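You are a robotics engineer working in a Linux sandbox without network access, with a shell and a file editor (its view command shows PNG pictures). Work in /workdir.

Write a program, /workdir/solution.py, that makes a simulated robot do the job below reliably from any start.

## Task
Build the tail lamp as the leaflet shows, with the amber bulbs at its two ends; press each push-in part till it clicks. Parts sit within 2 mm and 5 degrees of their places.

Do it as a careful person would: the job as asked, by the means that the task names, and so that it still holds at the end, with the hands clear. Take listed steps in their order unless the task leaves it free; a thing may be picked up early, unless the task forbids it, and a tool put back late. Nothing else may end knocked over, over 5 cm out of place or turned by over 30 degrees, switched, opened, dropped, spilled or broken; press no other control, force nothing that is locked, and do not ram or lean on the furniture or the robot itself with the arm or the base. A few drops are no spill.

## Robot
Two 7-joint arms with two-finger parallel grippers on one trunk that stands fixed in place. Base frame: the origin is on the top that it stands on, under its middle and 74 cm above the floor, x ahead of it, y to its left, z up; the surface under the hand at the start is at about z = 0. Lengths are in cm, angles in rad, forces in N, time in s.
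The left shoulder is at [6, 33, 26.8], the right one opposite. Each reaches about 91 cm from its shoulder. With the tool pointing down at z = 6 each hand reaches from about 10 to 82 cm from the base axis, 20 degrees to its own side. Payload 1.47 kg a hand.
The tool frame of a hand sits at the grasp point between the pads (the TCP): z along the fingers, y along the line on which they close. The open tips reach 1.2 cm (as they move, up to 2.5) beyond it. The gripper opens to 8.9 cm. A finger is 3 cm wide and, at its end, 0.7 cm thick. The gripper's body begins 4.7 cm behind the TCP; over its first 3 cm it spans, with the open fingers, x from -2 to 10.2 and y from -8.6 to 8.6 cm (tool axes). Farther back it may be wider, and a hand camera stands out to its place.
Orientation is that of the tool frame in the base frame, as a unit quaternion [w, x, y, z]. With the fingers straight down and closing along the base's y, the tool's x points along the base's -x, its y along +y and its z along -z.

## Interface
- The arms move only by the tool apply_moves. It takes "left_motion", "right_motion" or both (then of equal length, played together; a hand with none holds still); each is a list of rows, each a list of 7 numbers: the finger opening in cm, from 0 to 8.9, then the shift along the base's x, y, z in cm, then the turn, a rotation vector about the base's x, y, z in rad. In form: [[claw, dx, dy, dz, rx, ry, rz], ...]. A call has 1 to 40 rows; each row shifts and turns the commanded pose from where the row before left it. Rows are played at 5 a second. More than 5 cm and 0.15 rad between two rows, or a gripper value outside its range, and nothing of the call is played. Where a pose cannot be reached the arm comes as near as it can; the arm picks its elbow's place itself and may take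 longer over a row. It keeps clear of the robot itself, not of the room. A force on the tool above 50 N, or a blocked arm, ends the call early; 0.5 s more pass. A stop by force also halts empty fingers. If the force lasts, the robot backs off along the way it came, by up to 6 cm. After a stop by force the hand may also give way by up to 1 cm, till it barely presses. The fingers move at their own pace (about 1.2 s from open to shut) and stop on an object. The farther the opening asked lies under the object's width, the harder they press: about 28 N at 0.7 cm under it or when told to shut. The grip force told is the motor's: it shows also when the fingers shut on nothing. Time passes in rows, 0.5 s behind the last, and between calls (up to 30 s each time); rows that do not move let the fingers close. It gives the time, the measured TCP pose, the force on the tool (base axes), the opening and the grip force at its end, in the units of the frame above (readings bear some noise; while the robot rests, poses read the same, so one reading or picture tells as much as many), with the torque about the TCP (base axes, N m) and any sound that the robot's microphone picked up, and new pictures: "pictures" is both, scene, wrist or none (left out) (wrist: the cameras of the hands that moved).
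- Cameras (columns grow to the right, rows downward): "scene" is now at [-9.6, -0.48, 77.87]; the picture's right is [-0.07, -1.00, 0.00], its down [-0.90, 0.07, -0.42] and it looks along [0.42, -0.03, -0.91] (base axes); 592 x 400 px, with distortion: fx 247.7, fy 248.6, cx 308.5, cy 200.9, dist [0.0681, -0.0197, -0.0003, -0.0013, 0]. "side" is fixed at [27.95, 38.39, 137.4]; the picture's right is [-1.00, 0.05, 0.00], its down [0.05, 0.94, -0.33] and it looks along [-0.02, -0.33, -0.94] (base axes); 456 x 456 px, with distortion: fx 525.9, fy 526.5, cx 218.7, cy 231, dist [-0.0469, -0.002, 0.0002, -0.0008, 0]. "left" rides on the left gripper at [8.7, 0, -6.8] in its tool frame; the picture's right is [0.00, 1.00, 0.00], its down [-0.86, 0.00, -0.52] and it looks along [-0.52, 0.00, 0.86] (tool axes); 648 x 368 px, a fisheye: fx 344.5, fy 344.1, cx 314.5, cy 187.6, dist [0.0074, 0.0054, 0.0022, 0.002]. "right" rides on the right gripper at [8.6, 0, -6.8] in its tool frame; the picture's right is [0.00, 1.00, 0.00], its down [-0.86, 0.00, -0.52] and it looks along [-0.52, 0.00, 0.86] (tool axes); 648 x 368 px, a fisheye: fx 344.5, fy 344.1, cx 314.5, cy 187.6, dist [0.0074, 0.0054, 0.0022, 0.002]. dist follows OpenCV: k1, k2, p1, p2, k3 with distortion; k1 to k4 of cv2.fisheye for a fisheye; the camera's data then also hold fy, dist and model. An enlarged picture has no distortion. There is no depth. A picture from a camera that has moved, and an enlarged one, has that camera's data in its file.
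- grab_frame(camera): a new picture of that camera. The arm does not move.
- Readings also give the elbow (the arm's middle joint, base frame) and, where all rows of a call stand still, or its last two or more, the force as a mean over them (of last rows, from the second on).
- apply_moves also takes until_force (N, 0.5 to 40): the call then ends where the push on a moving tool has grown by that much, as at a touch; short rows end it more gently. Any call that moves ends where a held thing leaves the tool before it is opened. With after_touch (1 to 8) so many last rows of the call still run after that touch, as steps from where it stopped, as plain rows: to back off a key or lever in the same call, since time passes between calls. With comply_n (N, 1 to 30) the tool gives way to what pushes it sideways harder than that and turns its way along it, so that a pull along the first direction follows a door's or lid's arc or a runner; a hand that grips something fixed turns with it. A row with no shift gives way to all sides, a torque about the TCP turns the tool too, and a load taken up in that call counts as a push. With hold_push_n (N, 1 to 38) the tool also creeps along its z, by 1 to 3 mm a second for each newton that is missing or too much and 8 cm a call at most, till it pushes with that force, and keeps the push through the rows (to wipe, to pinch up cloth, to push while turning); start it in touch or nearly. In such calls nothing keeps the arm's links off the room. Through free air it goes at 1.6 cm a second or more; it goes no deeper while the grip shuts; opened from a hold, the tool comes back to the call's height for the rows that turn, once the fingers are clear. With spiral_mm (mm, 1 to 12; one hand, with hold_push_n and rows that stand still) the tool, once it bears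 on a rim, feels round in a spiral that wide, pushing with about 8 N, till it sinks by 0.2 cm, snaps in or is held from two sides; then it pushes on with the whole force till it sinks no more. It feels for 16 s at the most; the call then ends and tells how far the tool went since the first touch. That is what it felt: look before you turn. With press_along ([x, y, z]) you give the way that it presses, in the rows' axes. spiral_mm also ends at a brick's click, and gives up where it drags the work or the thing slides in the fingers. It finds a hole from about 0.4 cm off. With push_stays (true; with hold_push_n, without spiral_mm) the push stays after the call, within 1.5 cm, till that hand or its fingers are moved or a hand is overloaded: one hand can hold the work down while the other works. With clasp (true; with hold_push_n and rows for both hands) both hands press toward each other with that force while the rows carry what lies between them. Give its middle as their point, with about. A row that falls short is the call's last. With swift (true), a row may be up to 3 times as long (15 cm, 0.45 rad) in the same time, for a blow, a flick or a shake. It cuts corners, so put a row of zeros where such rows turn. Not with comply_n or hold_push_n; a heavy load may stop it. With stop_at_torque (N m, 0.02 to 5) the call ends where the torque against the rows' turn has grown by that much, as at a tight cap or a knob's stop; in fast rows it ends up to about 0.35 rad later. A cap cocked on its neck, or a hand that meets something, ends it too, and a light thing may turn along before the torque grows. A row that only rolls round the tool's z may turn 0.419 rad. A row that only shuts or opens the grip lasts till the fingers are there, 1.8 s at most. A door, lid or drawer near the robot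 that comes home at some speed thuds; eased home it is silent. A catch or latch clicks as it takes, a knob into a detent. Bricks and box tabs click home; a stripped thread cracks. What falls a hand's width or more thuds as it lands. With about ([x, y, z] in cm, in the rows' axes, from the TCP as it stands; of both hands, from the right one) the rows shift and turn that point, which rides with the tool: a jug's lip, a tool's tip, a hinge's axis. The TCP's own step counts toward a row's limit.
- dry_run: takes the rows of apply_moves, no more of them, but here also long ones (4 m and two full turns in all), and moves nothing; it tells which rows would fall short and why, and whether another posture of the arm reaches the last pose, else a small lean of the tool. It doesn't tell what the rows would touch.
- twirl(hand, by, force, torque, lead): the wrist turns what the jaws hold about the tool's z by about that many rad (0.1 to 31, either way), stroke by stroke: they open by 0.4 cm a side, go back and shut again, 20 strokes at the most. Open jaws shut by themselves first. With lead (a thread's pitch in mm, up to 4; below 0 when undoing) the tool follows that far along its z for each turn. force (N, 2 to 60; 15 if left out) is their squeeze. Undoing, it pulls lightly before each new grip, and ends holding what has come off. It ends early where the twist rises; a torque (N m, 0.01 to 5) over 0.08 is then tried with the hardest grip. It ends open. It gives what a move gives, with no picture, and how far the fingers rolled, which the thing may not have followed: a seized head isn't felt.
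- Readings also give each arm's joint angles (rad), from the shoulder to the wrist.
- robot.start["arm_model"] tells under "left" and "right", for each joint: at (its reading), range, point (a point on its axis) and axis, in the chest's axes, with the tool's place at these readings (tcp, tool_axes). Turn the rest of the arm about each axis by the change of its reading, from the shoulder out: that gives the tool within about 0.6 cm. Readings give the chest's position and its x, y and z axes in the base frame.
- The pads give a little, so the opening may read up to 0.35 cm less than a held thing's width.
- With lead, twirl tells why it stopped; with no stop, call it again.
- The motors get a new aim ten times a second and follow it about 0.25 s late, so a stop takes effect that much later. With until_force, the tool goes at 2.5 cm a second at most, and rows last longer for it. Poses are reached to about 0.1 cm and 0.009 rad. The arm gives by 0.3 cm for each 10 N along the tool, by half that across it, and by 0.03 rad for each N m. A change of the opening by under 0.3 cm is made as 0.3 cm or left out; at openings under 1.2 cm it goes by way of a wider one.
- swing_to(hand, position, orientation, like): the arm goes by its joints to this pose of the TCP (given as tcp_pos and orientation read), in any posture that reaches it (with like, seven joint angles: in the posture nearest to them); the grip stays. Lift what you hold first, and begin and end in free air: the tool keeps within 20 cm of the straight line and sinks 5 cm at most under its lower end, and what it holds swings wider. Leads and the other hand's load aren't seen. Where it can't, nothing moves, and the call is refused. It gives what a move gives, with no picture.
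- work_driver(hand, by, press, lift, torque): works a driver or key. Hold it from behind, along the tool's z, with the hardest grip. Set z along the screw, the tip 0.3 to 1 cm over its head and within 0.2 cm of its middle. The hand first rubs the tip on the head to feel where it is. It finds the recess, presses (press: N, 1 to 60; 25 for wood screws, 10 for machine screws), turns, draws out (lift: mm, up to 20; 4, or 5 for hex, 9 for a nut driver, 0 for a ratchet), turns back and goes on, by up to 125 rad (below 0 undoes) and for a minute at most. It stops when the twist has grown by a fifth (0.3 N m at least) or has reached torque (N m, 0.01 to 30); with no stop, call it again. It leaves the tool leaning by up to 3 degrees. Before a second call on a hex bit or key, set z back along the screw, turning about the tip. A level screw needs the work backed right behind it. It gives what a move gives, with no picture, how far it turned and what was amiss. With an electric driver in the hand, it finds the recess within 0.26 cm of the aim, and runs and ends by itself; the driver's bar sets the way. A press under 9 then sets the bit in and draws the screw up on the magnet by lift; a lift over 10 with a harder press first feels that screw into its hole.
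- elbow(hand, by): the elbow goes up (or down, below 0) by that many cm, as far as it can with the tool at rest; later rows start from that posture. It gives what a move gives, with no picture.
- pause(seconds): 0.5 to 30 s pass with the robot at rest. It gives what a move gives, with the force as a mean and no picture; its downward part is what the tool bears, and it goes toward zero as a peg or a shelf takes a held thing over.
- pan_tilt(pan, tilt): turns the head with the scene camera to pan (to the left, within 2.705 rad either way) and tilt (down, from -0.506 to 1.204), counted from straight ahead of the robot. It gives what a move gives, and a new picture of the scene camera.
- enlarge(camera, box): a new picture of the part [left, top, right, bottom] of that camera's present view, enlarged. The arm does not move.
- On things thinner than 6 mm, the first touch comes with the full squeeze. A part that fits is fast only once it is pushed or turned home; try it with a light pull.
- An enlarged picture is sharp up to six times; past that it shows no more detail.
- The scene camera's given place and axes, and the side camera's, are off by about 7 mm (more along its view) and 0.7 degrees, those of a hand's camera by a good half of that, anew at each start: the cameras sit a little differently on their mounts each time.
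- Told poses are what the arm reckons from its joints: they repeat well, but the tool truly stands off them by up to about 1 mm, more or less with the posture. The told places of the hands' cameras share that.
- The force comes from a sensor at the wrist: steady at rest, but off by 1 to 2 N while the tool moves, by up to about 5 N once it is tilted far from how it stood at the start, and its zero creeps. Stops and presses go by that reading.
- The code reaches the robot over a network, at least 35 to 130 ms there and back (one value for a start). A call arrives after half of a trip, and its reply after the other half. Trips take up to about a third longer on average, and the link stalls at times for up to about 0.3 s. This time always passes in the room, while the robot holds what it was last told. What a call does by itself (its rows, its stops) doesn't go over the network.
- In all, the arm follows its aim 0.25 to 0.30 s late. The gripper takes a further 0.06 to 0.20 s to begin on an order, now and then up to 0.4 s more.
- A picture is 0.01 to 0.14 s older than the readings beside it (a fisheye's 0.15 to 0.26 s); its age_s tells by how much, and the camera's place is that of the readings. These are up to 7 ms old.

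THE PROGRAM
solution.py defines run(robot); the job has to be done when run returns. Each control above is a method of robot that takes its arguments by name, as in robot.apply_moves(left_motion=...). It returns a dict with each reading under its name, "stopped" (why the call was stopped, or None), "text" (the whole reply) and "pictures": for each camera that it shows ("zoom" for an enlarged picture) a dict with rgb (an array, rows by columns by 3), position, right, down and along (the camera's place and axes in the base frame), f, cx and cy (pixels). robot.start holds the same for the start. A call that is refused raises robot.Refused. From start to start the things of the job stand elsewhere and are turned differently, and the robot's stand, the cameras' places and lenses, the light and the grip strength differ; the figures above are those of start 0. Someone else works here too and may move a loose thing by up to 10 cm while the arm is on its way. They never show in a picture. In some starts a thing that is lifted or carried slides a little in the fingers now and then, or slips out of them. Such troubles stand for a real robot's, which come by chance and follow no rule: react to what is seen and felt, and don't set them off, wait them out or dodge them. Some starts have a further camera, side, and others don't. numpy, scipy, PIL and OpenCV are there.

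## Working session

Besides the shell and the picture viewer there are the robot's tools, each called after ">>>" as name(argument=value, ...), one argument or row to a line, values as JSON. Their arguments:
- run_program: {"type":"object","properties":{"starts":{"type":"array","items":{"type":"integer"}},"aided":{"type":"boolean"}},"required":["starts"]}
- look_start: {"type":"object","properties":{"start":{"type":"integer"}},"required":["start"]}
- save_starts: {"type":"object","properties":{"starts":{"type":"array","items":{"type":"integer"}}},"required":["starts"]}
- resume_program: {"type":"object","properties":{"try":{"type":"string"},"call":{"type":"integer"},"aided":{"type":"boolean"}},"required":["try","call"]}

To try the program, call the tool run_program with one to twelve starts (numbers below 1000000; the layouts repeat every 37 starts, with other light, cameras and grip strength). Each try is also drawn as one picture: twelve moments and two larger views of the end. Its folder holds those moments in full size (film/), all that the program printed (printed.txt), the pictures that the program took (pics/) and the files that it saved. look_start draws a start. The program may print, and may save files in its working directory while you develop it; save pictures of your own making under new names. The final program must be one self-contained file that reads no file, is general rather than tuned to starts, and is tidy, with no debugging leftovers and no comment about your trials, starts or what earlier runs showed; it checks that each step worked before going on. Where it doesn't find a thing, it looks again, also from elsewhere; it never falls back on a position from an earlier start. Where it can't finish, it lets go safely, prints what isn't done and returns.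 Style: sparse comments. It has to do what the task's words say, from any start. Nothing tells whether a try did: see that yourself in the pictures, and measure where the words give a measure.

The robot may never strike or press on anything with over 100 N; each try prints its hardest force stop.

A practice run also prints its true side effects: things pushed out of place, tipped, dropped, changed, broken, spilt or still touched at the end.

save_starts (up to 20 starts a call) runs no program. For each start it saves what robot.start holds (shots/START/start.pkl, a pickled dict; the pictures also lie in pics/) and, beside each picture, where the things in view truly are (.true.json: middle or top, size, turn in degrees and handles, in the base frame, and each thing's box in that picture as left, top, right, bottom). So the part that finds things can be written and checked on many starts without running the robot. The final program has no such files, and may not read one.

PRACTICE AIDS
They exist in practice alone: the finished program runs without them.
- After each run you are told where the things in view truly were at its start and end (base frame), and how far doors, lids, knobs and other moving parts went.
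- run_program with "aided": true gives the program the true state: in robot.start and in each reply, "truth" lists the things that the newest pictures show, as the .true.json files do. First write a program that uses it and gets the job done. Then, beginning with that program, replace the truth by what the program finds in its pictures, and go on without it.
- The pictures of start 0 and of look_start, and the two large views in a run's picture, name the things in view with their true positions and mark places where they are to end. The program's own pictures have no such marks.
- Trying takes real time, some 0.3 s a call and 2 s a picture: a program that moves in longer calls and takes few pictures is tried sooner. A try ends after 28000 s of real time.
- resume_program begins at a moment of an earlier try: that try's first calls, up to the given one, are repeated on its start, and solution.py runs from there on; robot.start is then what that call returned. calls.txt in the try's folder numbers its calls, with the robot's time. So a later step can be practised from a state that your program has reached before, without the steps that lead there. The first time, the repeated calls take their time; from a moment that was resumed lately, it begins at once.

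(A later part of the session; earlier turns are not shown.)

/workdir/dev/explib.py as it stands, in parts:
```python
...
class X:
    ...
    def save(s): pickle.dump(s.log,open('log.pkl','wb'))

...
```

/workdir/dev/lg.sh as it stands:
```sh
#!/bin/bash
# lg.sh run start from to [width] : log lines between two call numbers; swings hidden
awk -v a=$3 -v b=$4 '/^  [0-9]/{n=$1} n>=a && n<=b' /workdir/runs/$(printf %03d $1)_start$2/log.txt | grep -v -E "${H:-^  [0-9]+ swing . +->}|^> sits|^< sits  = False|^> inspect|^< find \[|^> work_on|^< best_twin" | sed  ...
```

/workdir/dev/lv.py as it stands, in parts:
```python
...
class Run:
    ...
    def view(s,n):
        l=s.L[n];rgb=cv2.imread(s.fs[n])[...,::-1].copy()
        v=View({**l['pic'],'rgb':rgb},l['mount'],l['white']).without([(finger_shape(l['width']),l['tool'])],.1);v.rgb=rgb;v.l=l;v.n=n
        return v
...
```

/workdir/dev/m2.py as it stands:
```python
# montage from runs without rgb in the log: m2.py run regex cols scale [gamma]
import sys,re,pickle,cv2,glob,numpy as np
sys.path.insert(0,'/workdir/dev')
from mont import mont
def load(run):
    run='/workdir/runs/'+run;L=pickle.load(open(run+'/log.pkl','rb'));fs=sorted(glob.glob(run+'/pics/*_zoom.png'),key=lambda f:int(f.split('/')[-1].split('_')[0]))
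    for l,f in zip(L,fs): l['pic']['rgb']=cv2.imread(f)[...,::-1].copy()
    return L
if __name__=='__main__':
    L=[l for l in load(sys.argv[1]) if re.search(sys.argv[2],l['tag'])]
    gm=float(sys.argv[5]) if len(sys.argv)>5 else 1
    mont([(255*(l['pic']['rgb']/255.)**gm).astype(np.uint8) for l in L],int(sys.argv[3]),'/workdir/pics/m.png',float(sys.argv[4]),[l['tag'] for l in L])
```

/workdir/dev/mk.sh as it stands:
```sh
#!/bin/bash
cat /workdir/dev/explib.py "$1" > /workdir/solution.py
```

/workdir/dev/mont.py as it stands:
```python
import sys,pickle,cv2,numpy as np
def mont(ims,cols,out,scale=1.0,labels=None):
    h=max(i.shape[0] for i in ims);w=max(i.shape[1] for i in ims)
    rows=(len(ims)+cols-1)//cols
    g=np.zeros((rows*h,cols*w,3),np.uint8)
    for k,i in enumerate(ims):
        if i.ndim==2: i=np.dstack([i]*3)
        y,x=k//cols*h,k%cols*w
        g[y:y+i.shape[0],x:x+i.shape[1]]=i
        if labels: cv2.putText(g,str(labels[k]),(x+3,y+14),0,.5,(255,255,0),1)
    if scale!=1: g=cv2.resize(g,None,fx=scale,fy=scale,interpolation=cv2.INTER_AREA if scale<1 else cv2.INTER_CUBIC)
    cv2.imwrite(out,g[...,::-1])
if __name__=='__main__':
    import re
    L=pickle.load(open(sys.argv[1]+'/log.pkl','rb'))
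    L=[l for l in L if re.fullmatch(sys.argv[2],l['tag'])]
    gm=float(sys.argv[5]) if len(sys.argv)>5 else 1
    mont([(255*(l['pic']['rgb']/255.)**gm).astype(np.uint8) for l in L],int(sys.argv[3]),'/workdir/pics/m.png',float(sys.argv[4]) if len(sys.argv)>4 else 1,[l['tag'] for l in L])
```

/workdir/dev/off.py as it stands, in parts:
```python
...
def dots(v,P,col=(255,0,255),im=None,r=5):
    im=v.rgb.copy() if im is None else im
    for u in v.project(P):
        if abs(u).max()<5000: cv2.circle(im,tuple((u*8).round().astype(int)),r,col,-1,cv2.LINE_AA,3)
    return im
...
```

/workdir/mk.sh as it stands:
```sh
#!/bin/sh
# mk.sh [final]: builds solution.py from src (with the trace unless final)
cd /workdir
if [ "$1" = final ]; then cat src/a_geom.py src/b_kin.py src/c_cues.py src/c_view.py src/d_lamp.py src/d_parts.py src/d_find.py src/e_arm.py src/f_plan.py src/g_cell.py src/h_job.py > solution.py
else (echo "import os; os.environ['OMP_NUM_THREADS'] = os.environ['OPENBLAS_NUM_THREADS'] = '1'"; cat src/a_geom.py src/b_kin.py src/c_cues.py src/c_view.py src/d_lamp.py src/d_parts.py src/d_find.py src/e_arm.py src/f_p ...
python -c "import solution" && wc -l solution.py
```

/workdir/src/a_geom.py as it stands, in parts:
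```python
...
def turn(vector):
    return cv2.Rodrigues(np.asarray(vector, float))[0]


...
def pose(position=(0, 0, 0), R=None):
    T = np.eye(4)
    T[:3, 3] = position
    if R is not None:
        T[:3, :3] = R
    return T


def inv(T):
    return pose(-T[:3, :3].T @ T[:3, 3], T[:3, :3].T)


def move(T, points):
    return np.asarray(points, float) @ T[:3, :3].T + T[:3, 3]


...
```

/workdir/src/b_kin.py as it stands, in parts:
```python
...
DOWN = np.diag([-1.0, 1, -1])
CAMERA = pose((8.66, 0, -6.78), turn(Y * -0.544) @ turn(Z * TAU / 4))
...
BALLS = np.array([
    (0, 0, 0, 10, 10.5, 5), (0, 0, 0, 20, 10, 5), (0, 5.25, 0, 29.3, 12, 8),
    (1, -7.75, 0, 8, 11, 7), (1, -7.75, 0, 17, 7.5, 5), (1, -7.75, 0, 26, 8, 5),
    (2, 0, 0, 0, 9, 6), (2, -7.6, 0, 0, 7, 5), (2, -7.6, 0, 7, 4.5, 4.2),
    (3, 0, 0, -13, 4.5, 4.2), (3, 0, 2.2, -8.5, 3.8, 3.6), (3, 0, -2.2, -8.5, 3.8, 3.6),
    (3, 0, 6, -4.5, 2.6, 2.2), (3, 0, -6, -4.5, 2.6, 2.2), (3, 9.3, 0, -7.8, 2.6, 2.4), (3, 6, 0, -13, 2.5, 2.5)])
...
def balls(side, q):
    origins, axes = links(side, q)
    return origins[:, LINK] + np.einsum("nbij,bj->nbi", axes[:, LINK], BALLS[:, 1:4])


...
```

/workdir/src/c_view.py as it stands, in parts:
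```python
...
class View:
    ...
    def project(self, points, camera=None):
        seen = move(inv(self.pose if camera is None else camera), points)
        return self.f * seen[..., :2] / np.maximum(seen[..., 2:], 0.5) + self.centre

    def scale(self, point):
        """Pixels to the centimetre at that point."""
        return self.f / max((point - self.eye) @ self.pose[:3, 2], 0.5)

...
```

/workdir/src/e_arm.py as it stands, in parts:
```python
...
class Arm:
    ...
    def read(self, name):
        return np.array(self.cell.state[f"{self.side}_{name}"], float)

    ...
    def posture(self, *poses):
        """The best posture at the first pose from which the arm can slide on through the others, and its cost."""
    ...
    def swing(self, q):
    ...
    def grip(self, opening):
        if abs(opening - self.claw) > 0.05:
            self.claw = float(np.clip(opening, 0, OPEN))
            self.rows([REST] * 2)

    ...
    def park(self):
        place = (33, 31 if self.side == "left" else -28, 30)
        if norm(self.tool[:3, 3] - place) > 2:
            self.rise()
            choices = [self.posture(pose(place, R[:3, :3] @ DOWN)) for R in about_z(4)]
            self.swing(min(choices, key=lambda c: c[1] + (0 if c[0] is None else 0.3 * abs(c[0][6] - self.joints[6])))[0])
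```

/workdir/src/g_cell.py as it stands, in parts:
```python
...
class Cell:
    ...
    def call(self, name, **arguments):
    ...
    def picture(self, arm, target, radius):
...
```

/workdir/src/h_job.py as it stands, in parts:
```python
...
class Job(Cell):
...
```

```bash
cd /workdir && ls runs/019_start1/pics runs/019_start7/pics runs/019_start1/film; python3 - <<'E'
from PIL import Image
import glob
fs=sorted(glob.glob('runs/019_start1/pics/*zoom*.png'))+sorted(glob.glob('runs/019_start7/pics/*zoom*.png'))
ims=[Image.open(f).convert('RGB').resize((600,600)) for f in fs]
m=Image.new('RGB',(600*len(ims),600))
for i,im in enumerate(ims): m.paste(im,(600*i,0))
m.save('pics/m.png')
E
```

```text
runs/019_start1/film:
00_0s.png
01_0s.png
02_11s.png
03_11s.png
04_16s.png
05_16s.png
06_21s.png
07_21s.png
08_26s.png
09_26s.png
10_29s.png
11_29s.png

runs/019_start1/pics:
000_left.json
000_left.png
000_right.json
000_right.png
000_scene.json
000_scene.png
000_side.json
000_side.png
020_zoom.json
020_zoom.png
021_left.json
021_left.png
022_zoom.json
022_zoom.png

runs/019_start7/pics:
000_left.json
000_left.png
000_right.json
000_right.png
000_scene.json
000_scene.png
000_side.json
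000_side.png
026_zoom.json
026_zoom.png
027_left.json
027_left.png
028_zoom.json
028_zoom.png
```

View /workdir/runs/019_start1/film.png

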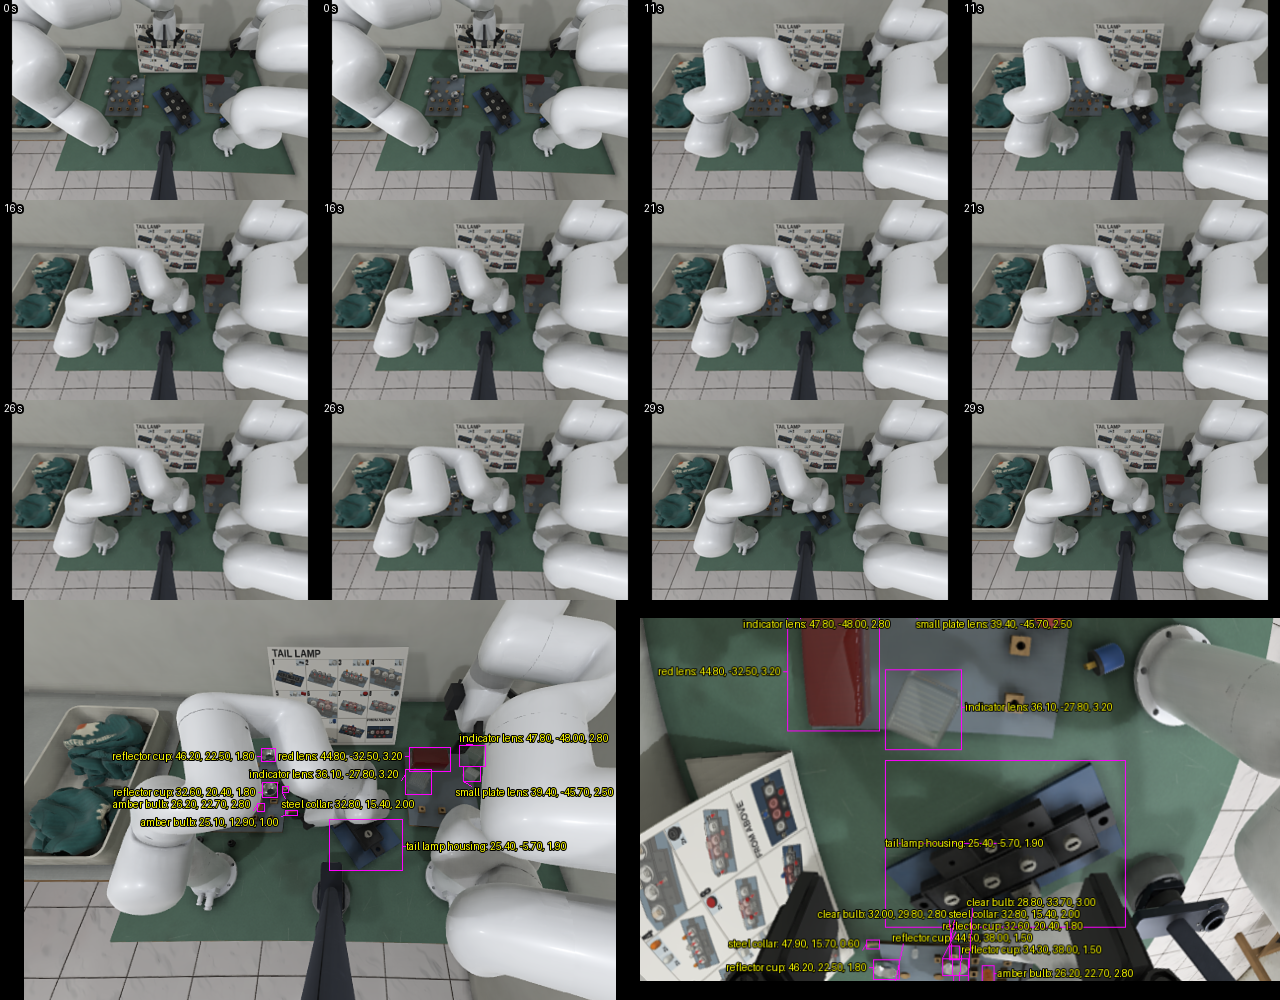

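```bash
cd /workdir && cat > dev/e9.py <<'E'
def _run(robot):
    job = Job(robot); a, b = job.arms['left'], job.arms['right']; b.park()
    cam = pose((32, -22, 32), np.c_[X, -Z, Y])
    for R in (cam, ):
        q = b.posture(R @ inv(CAMERA))[0]
        if q is None: q = b.posture(R @ pose(R=turn(Z * np.pi)) @ inv(CAMERA))[0]
    for yaw, w in ((0, 2.0), (np.pi / 2, 2.0), (np.pi / 2, 6.0), (np.pi, 2.0)):
        a.grip(w)
        a.swing(a.posture(pose((32, 14, 18), turn(Z * (yaw + np.pi)) @ DOWN))[0])
        if yaw == 0: b.swing(q)
        job.call('pause', seconds=0.5)
        job.picture(b, np.array([32, 14, 32.]), 99)
        _PICS[-1]['other'] = (a.joints, a.tool)
E
./mk.sh dev dev/e9.py
```

```text
1882 solution.py
```

>>> run_program(
  starts=[9],
  aided=true,
)

```text
start 9: the program ran to its end; ended at 33 s after 23 calls; force stops 0; side effects: none; picture: runs/020_start9/film.png
truly, at the start (base frame, cm): tail lamp housing middle [34.5, 4.0, 1.9], turned -89.0 degrees; reflector cup middle [45.8, 26.1, 1.8], turned 52.0 degrees; reflector cup middle [43.8, 33.4, 1.8], turned 3.0 degrees; reflector cup middle [34.9, 48.3, 1.4], turned 163.0 degrees; reflector cup middle [35.8, 36.2, 1.8], turned -90.0 degrees; steel collar middle [19.9, 24.7, 1.0], turned 7.0 degrees; steel collar middle [33.8, 31.5, 2.0], turned 19.0 degrees; amber bulb middle [26.6, 34.1, 2.8], turned -174.0 degrees; clear bulb middle [32.5, 42.4, 2.8], turned 147.0 degrees; clear bulb middle [25.8, 39.4, 2.8], turned -171.0 degrees; amber bulb middle [25.6, 28.9, 2.8], turned -50.0 degrees; small plate bulb middle [38.7, 24.4, 1.2], turned 29.0 degrees; red lens middle [47.4, -24.9, 3.0], turned 85.0 degrees; indicator lens middle [33.6, -19.6, 3.2], turned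 -93.0 degrees; indicator lens middle [19.6, -17.9, 3.2], turned -3.0 degrees; small plate lens middle [32.4, -36.3, 2.5], turned 10.0 degrees
truly, at the end (base frame, cm): tail lamp housing middle [34.5, 4.0, 1.9], turned -89.0 degrees; reflector cup middle [45.8, 26.1, 1.8], turned 52.0 degrees; reflector cup middle [43.8, 33.4, 1.8], turned 3.0 degrees; reflector cup middle [34.9, 48.3, 1.4], turned 163.0 degrees; reflector cup middle [35.8, 36.2, 1.8], turned -90.0 degrees; steel collar middle [19.9, 24.7, 1.0], turned 7.0 degrees; steel collar middle [33.8, 31.5, 2.0], turned 19.0 degrees; amber bulb middle [26.6, 34.1, 2.8], turned -174.0 degrees; clear bulb middle [32.5, 42.4, 2.8], turned 147.0 degrees; clear bulb middle [25.8, 39.4, 2.8], turned -171.0 degrees; amber bulb middle [25.6, 28.9, 2.8], turned -50.0 degrees; small plate bulb middle [38.7, 24.4, 1.2], turned 29.0 degrees; red lens middle [47.4, -24.9, 3.0], turned 85.0 degrees; indicator lens middle [33.6, -19.6, 3.2], turned -93.0 degrees; indicator lens middle [19.6, -17.9, 3.2], turned -3.0 degrees; small plate lens middle [32.4, -36.3, 2.5], turned 10.0 degrees
23 calls 4 pics 24s cpu 1s 115MB |
```

```bash
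cd /workdir && cat > dev/v_hand.py <<'E'
exec(open('/workdir/dev/lv.py').read())
R=Run(20,9); mt=pickle.load(open('dev/mounts.pkl','rb'))[(9,'r')][0]; ims=[]
for n in range(4):
    R.L[n]['mount']=mt; v=R.view(n); q,T=R.L[n]['other']; im=v.rgb.copy()
    for c,r in zip(balls('left',q)[0],BALLS[:,5]):
        u=v.project(c); cv2.circle(im,tuple(int(x) for x in u),int(r*v.scale(c)),(255,0,255),1,cv2.LINE_AA)
    e=X if abs(T[0,0])>.5 else Y
    g=np.array([e*a+Z*z for a in range(-12,13,2) for z in range(-26,4,2)]); im=dots(v,move(T,g),(255,255,0),im,3)
    ims.append(im)
mont(ims,2,'pics/m.png',1.0)
E
python3 dev/v_hand.py; grep -n "def dots" -A6 dev/off.py
```

```text
19:def dots(v,P,col=(255,0,255),im=None,r=5):
20-    im=v.rgb.copy() if im is None else im
21-    for u in v.project(P):
22-        if abs(u).max()<5000: cv2.circle(im,tuple((u*8).round().astype(int)),r,col,-1,cv2.LINE_AA,3)
23-    return im
24-def show(v,shape,T,col=(255,0,255),im=None,px=4):
25-    return dots(v,move(T,shape.edges(move(inv(T),v.eye),px/v.scale(T[:3,3]))[0]),col,im)
```

View /workdir/pics/m.png

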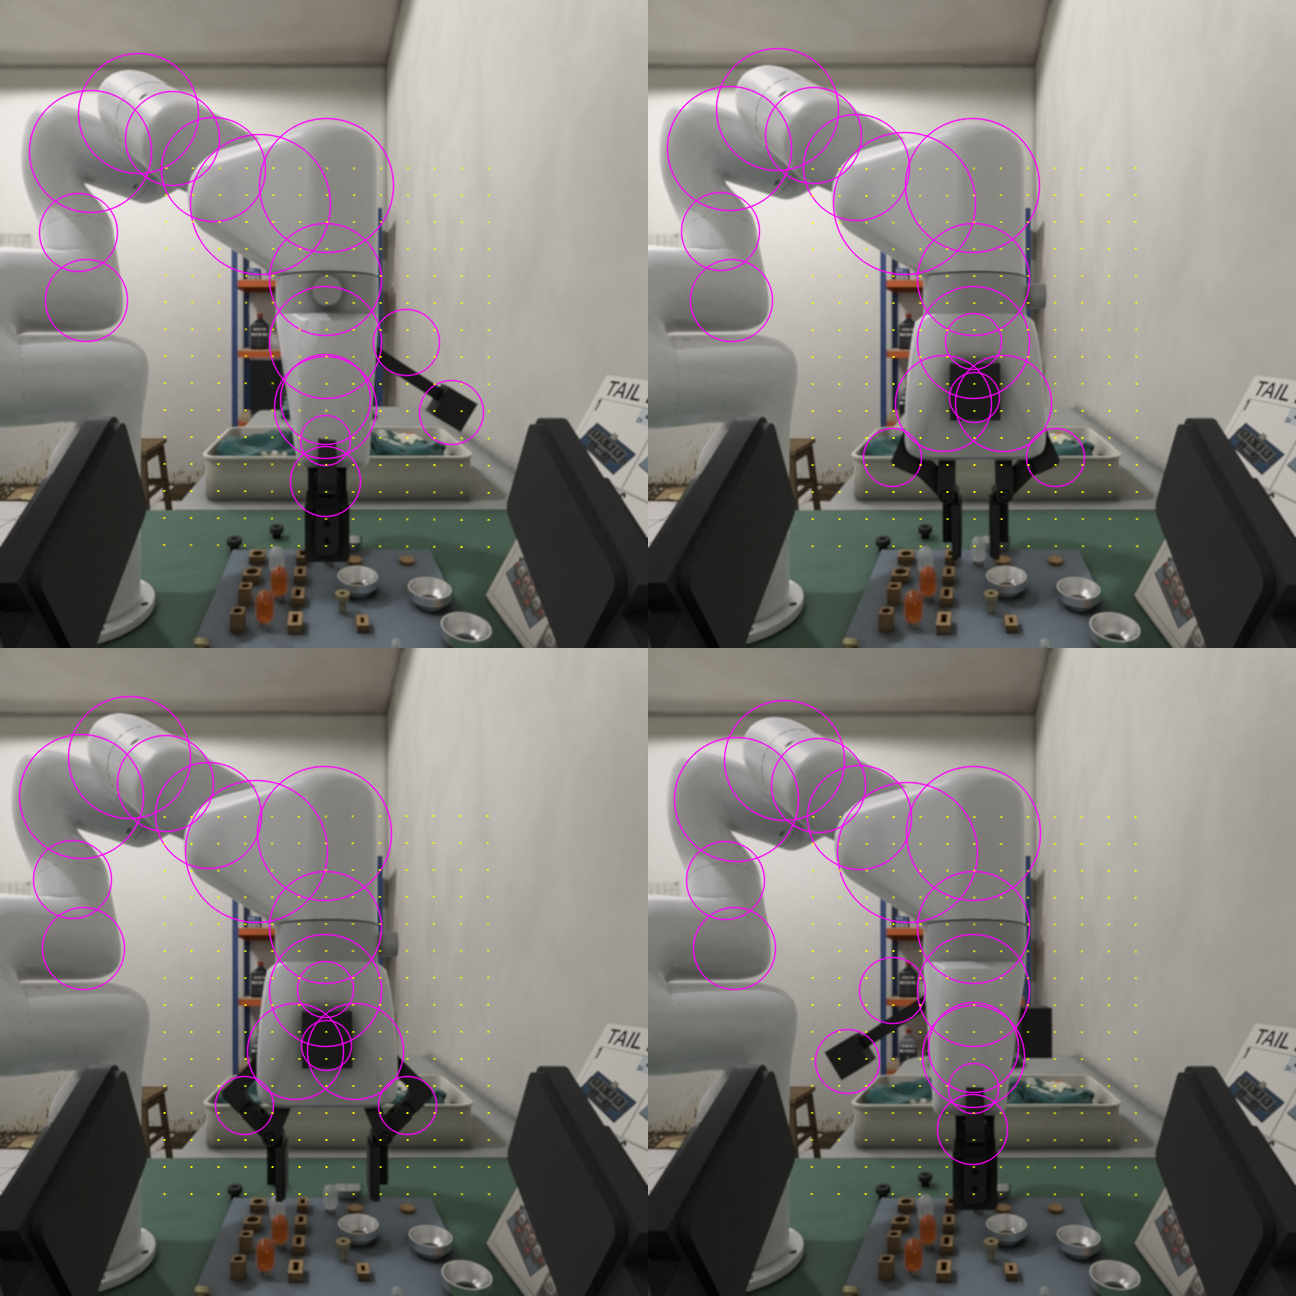

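```bash
cd /workdir && dev/lg.sh 18 9 596 628 210; echo; dev/lg.sh 18 12 728 765 210; echo;  dev/lg.sh 18 1 486 506 210
```

```text
< inspect = [left [V124 V125 V126]] <grommet [18.75 48.95 0.88] t1 y0 s0.47>
< direct <grommet [18.75 48.95 0.88] t1 y0 s0.47> {[34.95 -10.31 1.45] t0 y-88} = [2.53 {[0 -0.03 3.54] t170 y-91} 2.20 {[34.95 -10.31 1.69] t0 y3}] pitch -10 tip [-0.01 -0.46 1.07] pick tilt 11
> pick left <grommet [18.75 48.95 0.88] t1 y0 s0.47> {[0 -0.03 3.54] t170 y-91} 2.20
 601 l [0 0 0] -> [18.31 53.54 13.25] t17 F[-0.2 0.4 -0.4] w2.88 g0 
 603 l [-0.01 0 -7.93]  -> [18.74 48.98 3.56] t11 F[-0.1 0 -0.8] w2.88 g0 
 604 l [0 0 0] -> [18.76 48.98 3.56] t11 F[-0.2 0.2 -0.8] w1.88 g4 
 605 l [0 0 8.78] -> [18.73 48.95 12.33] t11 F[-0.2 0.2 -0.8] w1.88 g4 
< find_held V127 = <grommet [-0.53 0.01 2.56] t169 y-91 s0.87> moved [-0.05 0.01 -0.07] [0 -0.03 0 ]
> insert left {[14.4 0 1.45] t0 y0}
> line_up left {[14.4 0 1.45] t0 y0} 0
< find_held V128 = <grommet [-0.53 0.01 2.56] t169 y-91 s0.73> moved [0 0 0] [0 0 0]
< refit_housing [V128] = [{[34.56 4.24 0.02] t0 y-89} 0.61] moved [-0.09 0.15 0.02] -0.006
< line_up = [{[34.86 -10.17 5 ] t169 y-90} False]
 613 l [-0.11 0.17 -7.5 ]  -> [34.83 -10.16 5.2 ] t12 F[-0.3 0.5 0.1] w2.04 g10 STOP touch 
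 614 l [0 0 0] hold_push_n=5 -> [34.84 -10.16 5.19] t12 F[-0.3 1 4.3] w2.04 g9 
 615 l [0 0 0] -> [34.83 -10.15 5.19] t12 F[-0.4 0.1 -0.9] w2.48 g0 
 616 l [0 0 6.47] -> [34.84 -10.07 11.38] t12 F[-0.2 0.2 -0.7] w2.48 g0 
> press left grommet {[14.4 0 1.45] t0 y0}
 617 l [0 0 0] -> [34.72 -10.1 11.36] t12 F[-0.3 0.2 -0.8] w0.00 g23 
## Trying again: the fingers find no way to press the grommet.
 618 l [0 0 0] -> [34.72 -10.09 11.35] t12 F[-0.3 0 -0.8] w8.88 g0 
< inspect = [left [V129 V130 V131]] <grommet [34.34 -10.78 1.86] t81 y-2 s1.00>
< refit_housing [V129 V130 V131] = [{[34.5 4.24 0.04] t0 y-89} 0.56] moved [-0.04 0.01 0.06] 0.000
< direct <grommet [34.34 -10.78 1.86] t81 y-2 s1.00> {[34.86 -10.16 1.45] t0 y-89} = None
< direct <grommet [34.34 -10.78 1.86] t81 y-2 s1.00> {[34.86 -10.16 1.45] t0 y-89} = None
> restage left <grommet [34.34 -10.78 1.86] t81 y-2 s1.00> {[14.4 0 1.45] t0 y0}
< restage = False
> make_room left <grommet [34.34 -10.78 1.86] t81 y-2 s1.00>
## Trying again: the fingers find no way to the grommet.

< inspect = [left [V149 V150 V151]] <grommet [44.49 14.38 0.9 ] t2 y0 s1.00>
< direct <grommet [44.49 14.38 0.9 ] t2 y0 s1.00> {[34.3 -14.13 1.45] t0 y-83} = [2.27 {[0.02 -0.02 3.54] t170 y140} 2.20 {[34.3 -14.13 1.69] t0 y-43}] pitch 10 tip [0.35 -0.3 1.07] pick tilt 8
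> pick left <grommet [44.49 14.38 0.9 ] t2 y0 s1.00> {[0.02 -0.02 3.54] t170 y140} 2.20
 732 l [0 0 0] -> [43.57 12.62 11.51] t0 F[0 0.1 0 ] w2.88 g0 
 734 l [0 0 -7.84]  -> [44.57 14.3 3.51] t8 F[0.2 -0.1 0.3] w2.88 g0 
 735 l [0 0 0] -> [44.58 14.28 3.39] t8 F[0.1 -0.1 0 ] w2.00 g7 
 736 l [0 0 8.61] -> [44.58 14.37 12.08] t8 F[-0.1 0.2 -0.3] w2.00 g7 
< find_held V152 = <grommet [0.43 0 2.42] t172 y139 s0.87> moved [-0.05 0 -0.03] [0 -0.04 0 ]
> insert left {[14.4 0 1.45] t0 y0}
> line_up left {[14.4 0 1.45] t0 y0} 0
< find_held V153 = <grommet [0.43 0 2.42] t172 y139 s0.77> moved [0 0 0] [0 0 0]
< refit_housing [V153] = [{[32.66 0.24 0.06] t0 y-83} 0.86] moved [0.02 0.06 0.06] -0.005
< line_up = [{[34.34 -14.17 4.89] t172 y101} False]
 743 l [-0.03 0.09 -7.46]  -> [34.42 -14.13 5.65] t7 F[-0.3 -0.6 -0.7] w2.20 g17 STOP touch 
 744 l [0 0 0] hold_push_n=8 spiral_mm=3 -> [34.34 -14.1 5.06] t8 F[0.3 -0.9 0.6] w2.20 g17 STOP it sank and bears again, or is held from two sides [-0.07, 0.05, 0.02]
 745 l [0 0 0] hold_push_n=5 -> [34.35 -14.1 5.05] t8 F[-0.7 0.9 4.4] w2.20 g17 
 746 l [0 0 0] -> [34.24 -14.21 5.04] t8 F[0 -0.1 -0.2] w2.60 g0 
 747 l [0 0 6.54] -> [34.23 -14.17 11.38] t9 F[-0.2 0 -0.5] w2.60 g0 
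> press left grommet {[14.4 0 1.45] t0 y0}
 748 l [0 0 0] -> [34.23 -14.17 11.36] t9 F[-0.1 0 -0.3] w0.00 g21 
## Trying again: the fingers find no way to press the grommet.
 750 r [0 0 0] -> [32.99 -28 30 ] t0 F[-0.7 0.9 0.1] w8.88 g0 
< inspect = [right [V154 V155 V156]] <grommet [34.29 -14.15 2.48] t2 y-83 s1.00>
< refit_housing [V154 V155 V156] = [{[32.56 0.11 -0.03] t0 y-83} 0.54] moved [-0.04 -0.12 -0.02] 0.004
< sits = True
> press right grommet {[14.4 0 1.45] t0 y0}
 760 r [0 0 0] -> [35.28 -15.68 13.03] t0 F[-1 1 0.1] w0.00 g23 
 762 r [0 0 -5.91]  -> [34.37 -14.05 5.82] t0 F[-0.9 0.3 0.9] w0.00 g22 STOP touch 
 763 r [0 0 0] hold_push_n=32 -> [34.38 -14.03 5.7 ] t0 F[-2.4 -2.5 31.2] w0.00 g22 HEARD snap 
 764 r [0.54 0.36 6.88] -> [34.32 -14.03 11.04] t1 F[-1 0.9 0 ] w0.00 g22 
< press = True

< inspect = [left [V102 V103 V104]] <small bulb [39.73 15.7 2.2 ] t3 y70 s0.58>
< direct <small bulb [39.73 15.7 2.2 ] t3 y70 s0.58> {[28.17 -10.09 2.9 ] t0 y32} = [1.07 {[-0.33 -0.19 3.62] t170 y30} 1.12 {[28.17 -10.09 2.7 ] t0 y-148}] pitch -10 tip [0.05 0.03 1.16] pick tilt 7
> pick left <small bulb [39.73 15.7 2.2 ] t3 y70 s0.58> {[-0.33 -0.19 3.62] t170 y30} 1.12
 490 l [0 0 0] -> [40.54 17.18 12.79] t0 F[0.3 0.6 -0.4] w1.81 g0 
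 492 l [0 0 -6.1]  -> [39.77 15.49 4.7 ] t7 F[0.2 0.5 -0.5] w1.81 g0 
 493 l [0 0 0] -> [39.77 15.49 4.7 ] t7 F[0.2 0.6 -0.3] w1.12 g17 
 494 l [0 0 7.19] -> [39.72 15.42 11.89] t7 F[0 0.6 -0.5] w1.12 g18 
< find_held V105 = <small bulb [-0.09 0.03 2.48] t172 y28 s0.80> moved [0 0.03 -0.02] [0.01 0.03 -0.05]
> insert left {[0 -5.34 2.9 ] t0 y0}
> line_up left {[0 -5.34 2.9 ] t0 y0} 0
< find_held V106 = <small bulb [-0.09 0.03 2.48] t172 y28 s0.73> moved [0 0 0] [0 0 0]
< refit_housing [V106] = [{[25.34 -5.57 -0.01] t0 y32} 0.80] moved [0.01 0 -0.01] -0.000
< line_up = [{[28.34 -9.87 6.61] t172 y-120} True]
 501 l [-0.01 -0.02 -5.42]  -> [28.36 -9.85 6.8 ] t8 F[0.2 0.9 0.4] w1.12 g17 STOP touch 
 502 l [0 0 0] hold_push_n=32 -> [28.27 -9.93 5.98] t8 F[-3.1 4.3 31.1] w1.12 g18 HEARD snap 
 503 l [0 0 0] -> [28.3 -9.93 6.1 ] t8 F[0.1 0.8 -0.6] w1.73 g0 HEARD pop 
 504 l [0.3 -0.58 6.27] -> [28.16 -9.9 10.57] t8 F[0.3 0.6 -0.7] w1.73 g0 
> press left small bulb {[0 -5.34 2.9 ] t0 y0}
 505 l [0 0 0] -> [28.16 -9.9 10.56] t8 F[0.4 0.6 -0.7] w0.00 g22 
## Trying again: the fingers find no way to press the small bulb.
 506 l [0 0 0] -> [28.16 -9.9 10.54] t8 F[0.4 0.6 -0.7] w8.83 g0 
```

```bash
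cd /workdir && F='grep -v -E "^ [0-9]+ [lr] \[0 0 0\] -> .* w8\.|^> line_up|^> insert|^> make_room"'; (dev/lg.sh 18 16 772 832 170; echo; dev/lg.sh 18 1 750 764 170; echo;  dev/lg.sh 18 3 556 664 170) | eval $F
```

```text
 772 r [0.23 0.61 6.63] -> [22.6 11.19 10.97] t1 F[0.8 -0.3 -0.3] w0.00 g22 
< press = True
< inspect = [left [V153 V154 V155]] <grommet [14.68 37.42 0.9 ] t179 y-0 s0.55>
< direct <grommet [14.68 37.42 0.9 ] t179 y-0 s0.55> {[36.48 -4.46 1.45] t0 y146} = None
< direct <grommet [14.68 37.42 0.9 ] t179 y-0 s0.55> {[36.48 -4.46 1.45] t0 y146} = None
> restage left <grommet [14.68 37.42 0.9 ] t179 y-0 s0.55> {[-14.4 0 1.45] t0 y0}
< restage = False
## Trying again: the fingers find no way to the grommet.
< inspect = [left [V156 V157 V158]] <grommet [18.06 46.74 0.9 ] t1 y-0 s0.40>
< direct <grommet [18.06 46.74 0.9 ] t1 y-0 s0.40> {[36.48 -4.46 1.45] t0 y146} = [2.99 {[-0.26 0.05 3.58] t160 y170} 2.20 {[36.48 -4.46 1.69] t0 y157}] pitch -20 tip [-1
> pick left <grommet [18.06 46.74 0.9 ] t1 y-0 s0.40> {[-0.26 0.05 3.58] t160 y170} 2.20
 795 l [0 0 0] -> [20.44 46.88 12.91] t17 F[0.7 0.1 0.5] w2.89 g0 
 800 l [0 0 -8]  -> [17.85 46.78 3.54] t21 F[-0.1 0.1 0.9] w2.89 g0 
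 801 l [0 0 0] -> [17.86 46.79 3.54] t21 F[0 -0.3 1.2] w1.94 g6 
 802 l [0 0 8.68] -> [17.87 46.77 12.22] t21 F[0.3 -0.1 0.8] w1.94 g6 
 803 swing_to REFUSED it found no way there; nothing moved
< find_held V159 = <grommet [-1.18 0.01 2.33] t160 y169 s0.70> moved [-0.02 0.01 -0.05] [0 -0.01 0 ]
< find_held V160 = <grommet [-1.18 0.01 2.33] t160 y169 s0.58> moved [0 0 0] [0 0 0]
< refit_housing [V160] = [{[24.4 3.66 0 ] t0 y146} 0.71] moved [-0.13 0.1 0 ] 0.000
< line_up = [{[36.58 -4.56 4.97] t160 y-44} False]
 811 l [-0.14 0.11 -7.51]  -> [36.64 -4.56 5.71] t20 F[1.2 -0.5 0.2] w2.09 g12 STOP touch 
 812 l [0 0 0] hold_push_n=8 spiral_mm=3 -> [36.65 -4.58 5.19] t18 F[0.4 1.1 1.3] w2.05 g10 STOP it sank and bears again, or is held from two sides [0.02, 0.02, -0.41]
 813 l [0 0 0] hold_push_n=5 -> [36.66 -4.6 5.17] t18 F[-0.9 2.2 5.1] w2.05 g11 
 814 l [0 0 0] -> [36.67 -4.59 5.19] t19 F[1.2 0.5 0.7] w2.47 g0 
 815 l [0 0 6.59] -> [36.57 -4.52 11.62] t18 F[0.3 0.6 0.4] w2.47 g0 
> press left grommet {[-14.4 0 1.45] t0 y0}
 816 l [0 0 0] -> [36.57 -4.53 11.62] t18 F[0.1 0.8 0.3] w0.00 g22 
 818 l [0 0 -5.91]  -> [36.36 -4.35 5.77] t0 F[0 0.3 1.1] w0.00 g23 STOP touch 
 819 l [0 0 0] hold_push_n=32 -> [36.42 -4.38 5.63] t0 F[-3.2 4.1 31.5] w0.00 g22 HEARD snap 
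 820 l [0.41 -0.5 6.92] -> [36.32 -4.28 10.73] t1 F[0.3 0.8 0.5] w0.00 g22 
< press = True
 821 l [0 0 1] -> [36.31 -4.3 11.68] t1 F[0.1 0.3 0.4] w0.00 g23 
< inspect = [left [V161 V162 V163]] <grommet [14.66 37.39 0.89] t178 y0 s0.55>
< direct <grommet [14.66 37.39 0.89] t178 y0 s0.55> {[12.44 11.68 1.45] t0 y146} = None
< direct <grommet [14.66 37.39 0.89] t178 y0 s0.55> {[12.44 11.68 1.45] t0 y146} = None
> restage left <grommet [14.66 37.39 0.89] t178 y0 s0.55> {[14.4 0 1.45] t0 y0}
< restage = False
## Trying again: the fingers find no way to the grommet.

 752 l [0 0 -5.91]  -> [12.75 -13.5 5.74] t0 F[0 0.7 -0.1] w0.00 g22 STOP touch 
 753 l [0 0 0] hold_push_n=32 -> [12.74 -13.51 5.62] t0 F[-0.7 4.1 31.4] w0.00 g22 HEARD snap 
 754 l [0.09 -0.64 6.96] -> [12.78 -13.4 10.94] t1 F[-0.1 0.5 -0.7] w0.00 g22 
< press = True
< inspect = [left [V155 V156 V157]] <grommet [15.23 30 0.93] t178 y0 s0.43>
< direct <grommet [15.23 30 0.93] t178 y0 s0.43> {[37.56 1.97 1.45] t0 y32} = None
< direct <grommet [15.23 30 0.93] t178 y0 s0.43> {[37.56 1.97 1.45] t0 y32} = None
> restage left <grommet [15.23 30 0.93] t178 y0 s0.43> {[14.4 0 1.45] t0 y0}
< restage = False
## Trying again: the fingers find no way to the grommet.

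< inspect = [left [V121 V122 V123]] <grommet [18.44 30.15 0.87] t1 y-0 s0.50>
< direct <grommet [18.44 30.15 0.87] t1 y-0 s0.50> {[38.54 8.38 1.45] t0 y-82} = [3.52 {[0.61 -0.13 3.68] t150 y-12} 2.20 {[38.54 8.38 1.69] t0 y110}] pitch 30 tip [-0.61
> pick left <grommet [18.44 30.15 0.87] t1 y-0 s0.50> {[0.61 -0.13 3.68] t150 y-12} 2.20
 566 l [0 0 0] -> [20.48 26.45 13.25] t17 F[0 0.1 -0.6] w2.89 g0 
 568 l [0 0 -8.01]  -> [19.07 30 3.58] t31 F[-0.2 0 -0.7] w2.89 g0 
 569 l [0 0 0] -> [19.07 30.01 3.58] t31 F[-0.3 0.2 -0.5] w1.99 g7 
 570 l [0 0 8.7] -> [19.08 30 12.23] t31 F[-0.2 0.1 -0.8] w1.99 g7 
< find_held V124 = <grommet [0.83 0 2.62] t149 y-14 s0.77> moved [-0.02 0 -0.03] [0 0.01 0 ]
## Trying again: the grommet cannot be fitted as it is held.
> put_aside left
> set_down left {[25.65 0.87 3.6 ] t149 y-90}
 575 l [0 0 -9.25]  -> [25.59 0.83 3.53] t31 F[-0.2 0.2 0 ] w1.99 g6 STOP touch 
 576 l [0 0 0] -> [25.59 0.83 3.53] t31 F[0 0 -0.5] w2.93 g0 
 577 l [0 0 8.09] -> [25.67 0.9 11.63] t31 F[-0.1 -0.1 -0.8] w2.93 g0 
< inspect = [left [V125 V126 V127]] <grommet [25.63 1.53 0.9 ] t2 y-0 s1.00>
< direct <grommet [25.63 1.53 0.9 ] t2 y-0 s1.00> {[38.54 8.38 1.45] t0 y-82} = [1.79 {[0.19 0.35 3.38] t180 y-119} 2.20 {[38.54 8.38 1.69] t0 y37}] pitch -0 tip [0.19 0.
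> pick left <grommet [25.63 1.53 0.9 ] t2 y-0 s1.00> {[0.19 0.35 3.38] t180 y-119} 2.20
 589 l [0 0 0] -> [27.26 2.34 11.57] t0 F[-0.1 -0.1 -0.8] w2.93 g0 
 591 l [0 0 -7.84]  -> [25.8 1.83 3.3 ] t2 F[-0.3 -0.1 -0.9] w2.93 g0 
 592 l [0 0 0] -> [25.8 1.83 3.3 ] t2 F[-0.2 -0.2 -0.9] w1.88 g4 
 593 l [0 0 8.66] -> [25.8 1.86 11.96] t2 F[-0.1 -0.2 -1 ] w1.88 g4 
< find_held V128 = <grommet [0.41 0 2.36] t180 y-119 s0.94> moved [-0.01 0 -0.02] [0 0 0]
< find_held V129 = <grommet [0.41 0 2.36] t180 y-119 s0.90> moved [0 0 0] [0 0 0]
< refit_housing [V129] = [{[40.75 -6.07 0.05] t0 y-81} 0.91] moved [0.08 -0.21 0.05] 0.006
< line_up = [{[38.55 8.57 4.79] t180 y-80} False]
 600 l [0.12 -0.22 -7.45]  -> [38.52 8.52 5.57] t0 F[-0.3 0.1 -0.5] w1.88 g4 STOP touch 
 601 l [0 0 0] hold_push_n=8 spiral_mm=3 -> [38.42 8.57 4.84] t1 F[1.4 0.1 -0.9] w2.03 g7 STOP it sank and bears again, or is held from two sides [-0.13, 0.05, 0.03]
 602 l [0 0 0] hold_push_n=5 -> [38.43 8.56 4.82] t1 F[0 1.7 6 ] w2.03 g7 
 603 l [0 0 0] -> [38.44 8.56 4.82] t1 F[-0.4 -0.1 -0.8] w2.53 g0 
 604 l [0 0 6.6] -> [38.4 8.58 11.21] t1 F[-0.3 -0.1 -1 ] w2.53 g0 
> press left grommet {[-14.4 0 1.45] t0 y0}
 605 l [0 0 0] -> [38.38 8.58 11.18] t1 F[-0.4 -0.1 -1 ] w0.00 g22 
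 607 l [0 0 -5.91]  -> [38.64 8.07 5.75] t0 F[-0.5 0.2 -0.4] w0.00 g22 STOP touch 
 608 l [0 0 0] hold_push_n=32 -> [38.66 8.09 5.63] t0 F[-2.3 1.9 30.2] w0.00 g22 HEARD snap 
 609 l [0.52 -0.39 6.94] -> [38.52 8.22 10.9 ] t1 F[-0.4 0 -1.1] w0.00 g22 
< press = True
< inspect = [left [V130 V131 V132]] <grommet [24.94 33.84 1.77] t1 y0 s0.48>
< direct <grommet [24.94 33.84 1.77] t1 y0 s0.48> {[42.88 -20.31 1.45] t0 y-81} = [2.50 {[-0.03 0.01 3.54] t170 y161} 2.20 {[42.88 -20.31 1.69] t0 y118}] pitch -10 tip [-
> pick left <grommet [24.94 33.84 1.77] t1 y0 s0.48> {[-0.03 0.01 3.54] t170 y161} 2.20
 620 l [0 0 0] -> [29.95 36.42 13.08] t17 F[-0.6 0.2 -1.3] w2.89 g0 
 622 l [0 0.01 -7.03]  -> [24.92 33.84 4.36] t11 F[-0.4 0.2 -1.2] w2.89 g0 
 623 l [0 0 0] -> [24.92 33.84 4.36] t11 F[-0.3 0.2 -1.1] w1.99 g5 
 624 l [0 0 7.8] -> [24.9 33.82 12.17] t11 F[-0.2 0.2 -1.5] w1.99 g6 
< find_held V133 = <grommet [-0.5 0 2.52] t169 y160 s0.87> moved [-0.02 0 -0.02] [0 -0.02 0 ]
< find_held V134 = <grommet [-0.5 0 2.52] t169 y160 s0.87> moved [0 0 0] [0 0 0]
< refit_housing [V134] = [{[40.53 -5.92 0.03] t0 y-82} 0.66] moved [-0.3 0.14 0.02] -0.006
< line_up = [{[42.58 -20.2 4.97] t169 y-86} False]
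 632 l [-0.27 0.15 -7.45]  -> [42.55 -20.17 5.09] t11 F[-0.1 0.5 -0.7] w2.17 g10 STOP touch 
 633 l [0 0 0] hold_push_n=5 -> [42.56 -20.18 5.06] t11 F[-0.9 1.4 4.1] w2.17 g10 
 634 l [0 0 0] -> [42.56 -20.17 5.06] t11 F[0 0.4 -1.2] w2.64 g0 
 635 l [0 0 6.56] -> [42.47 -20.06 11.18] t11 F[-0.2 0.3 -1.2] w2.64 g0 
> press left grommet {[14.4 0 1.45] t0 y0}
 636 l [0 0 0] -> [42.47 -20.07 11.19] t11 F[-0.2 0.2 -1.4] w0.00 g21 
## Trying again: the fingers find no way to press the grommet.
< inspect = [right [V135 V136 V137]] <grommet [37.26 -16.92 4.98] t62 y-11 s1.00>
< direct <grommet [37.26 -16.92 4.98] t62 y-11 s1.00> {[42.58 -20.17 1.45] t0 y-82} = None
< direct <grommet [37.26 -16.92 4.98] t62 y-11 s1.00> {[42.58 -20.17 1.45] t0 y-82} = None
> restage right <grommet [37.26 -16.92 4.98] t62 y-11 s1.00> {[14.4 0 1.45] t0 y0}
< direct <grommet [28.5 -18 0.96] t67 y-113 s1.00> {[42.58 -20.17 1.45] t0 y-82} = [3.53 {[-0.79 -0.13 3.51] t180 y-171} 2.20 {[42.58 -20.17 1.69] t0 y74}] pitch -0 tip [
> pick right <grommet [37.26 -16.92 4.98] t62 y-11 s1.00> {[-1.89 -0.31 2.21] t130 y9} 2.20
 648 r [0 0 0] -> [43.55 -21.78 12.97] t0 F[0.1 -0.4 -0.4] w2.93 g0 
 650 r [0 0 -4.16]  -> [37.49 -16.88 7.28] t12 F[0.4 -0.4 0.2] w2.89 g0 
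 651 r [0 0 0] -> [37.49 -16.88 7.28] t12 F[0.6 -0.5 0.2] w1.67 g0 
 652 r [0 0 0] -> [37.49 -16.89 7.38] t12 F[0.7 -0.4 0.1] w2.89 g0 
## Trying again: the fingers missed the grommet.
 653 r [0 0 4.16] -> [37.52 -16.88 11.5 ] t12 F[0.4 -0.5 0.3] w2.93 g0 
< inspect = [right [V138 V139 V140]] <grommet [42.13 -20.72 2.09] t69 y-24 s1.00>
< refit_housing [V138 V139 V140] = [{[40.6 -5.9 0.01] t0 y-82} 0.61] moved [0.05 0.02 0.02] -0.001
< direct <grommet [42.13 -20.72 2.09] t69 y-24 s1.00> {[42.58 -20.17 1.45] t0 y-82} = None
< direct <grommet [42.13 -20.72 2.09] t69 y-24 s1.00> {[42.58 -20.17 1.45] t0 y-82} = None
> restage right <grommet [42.13 -20.72 2.09] t69 y-24 s1.00> {[14.4 0 1.45] t0 y0}
< restage = False
## Trying again: the fingers find no way to the grommet.
```

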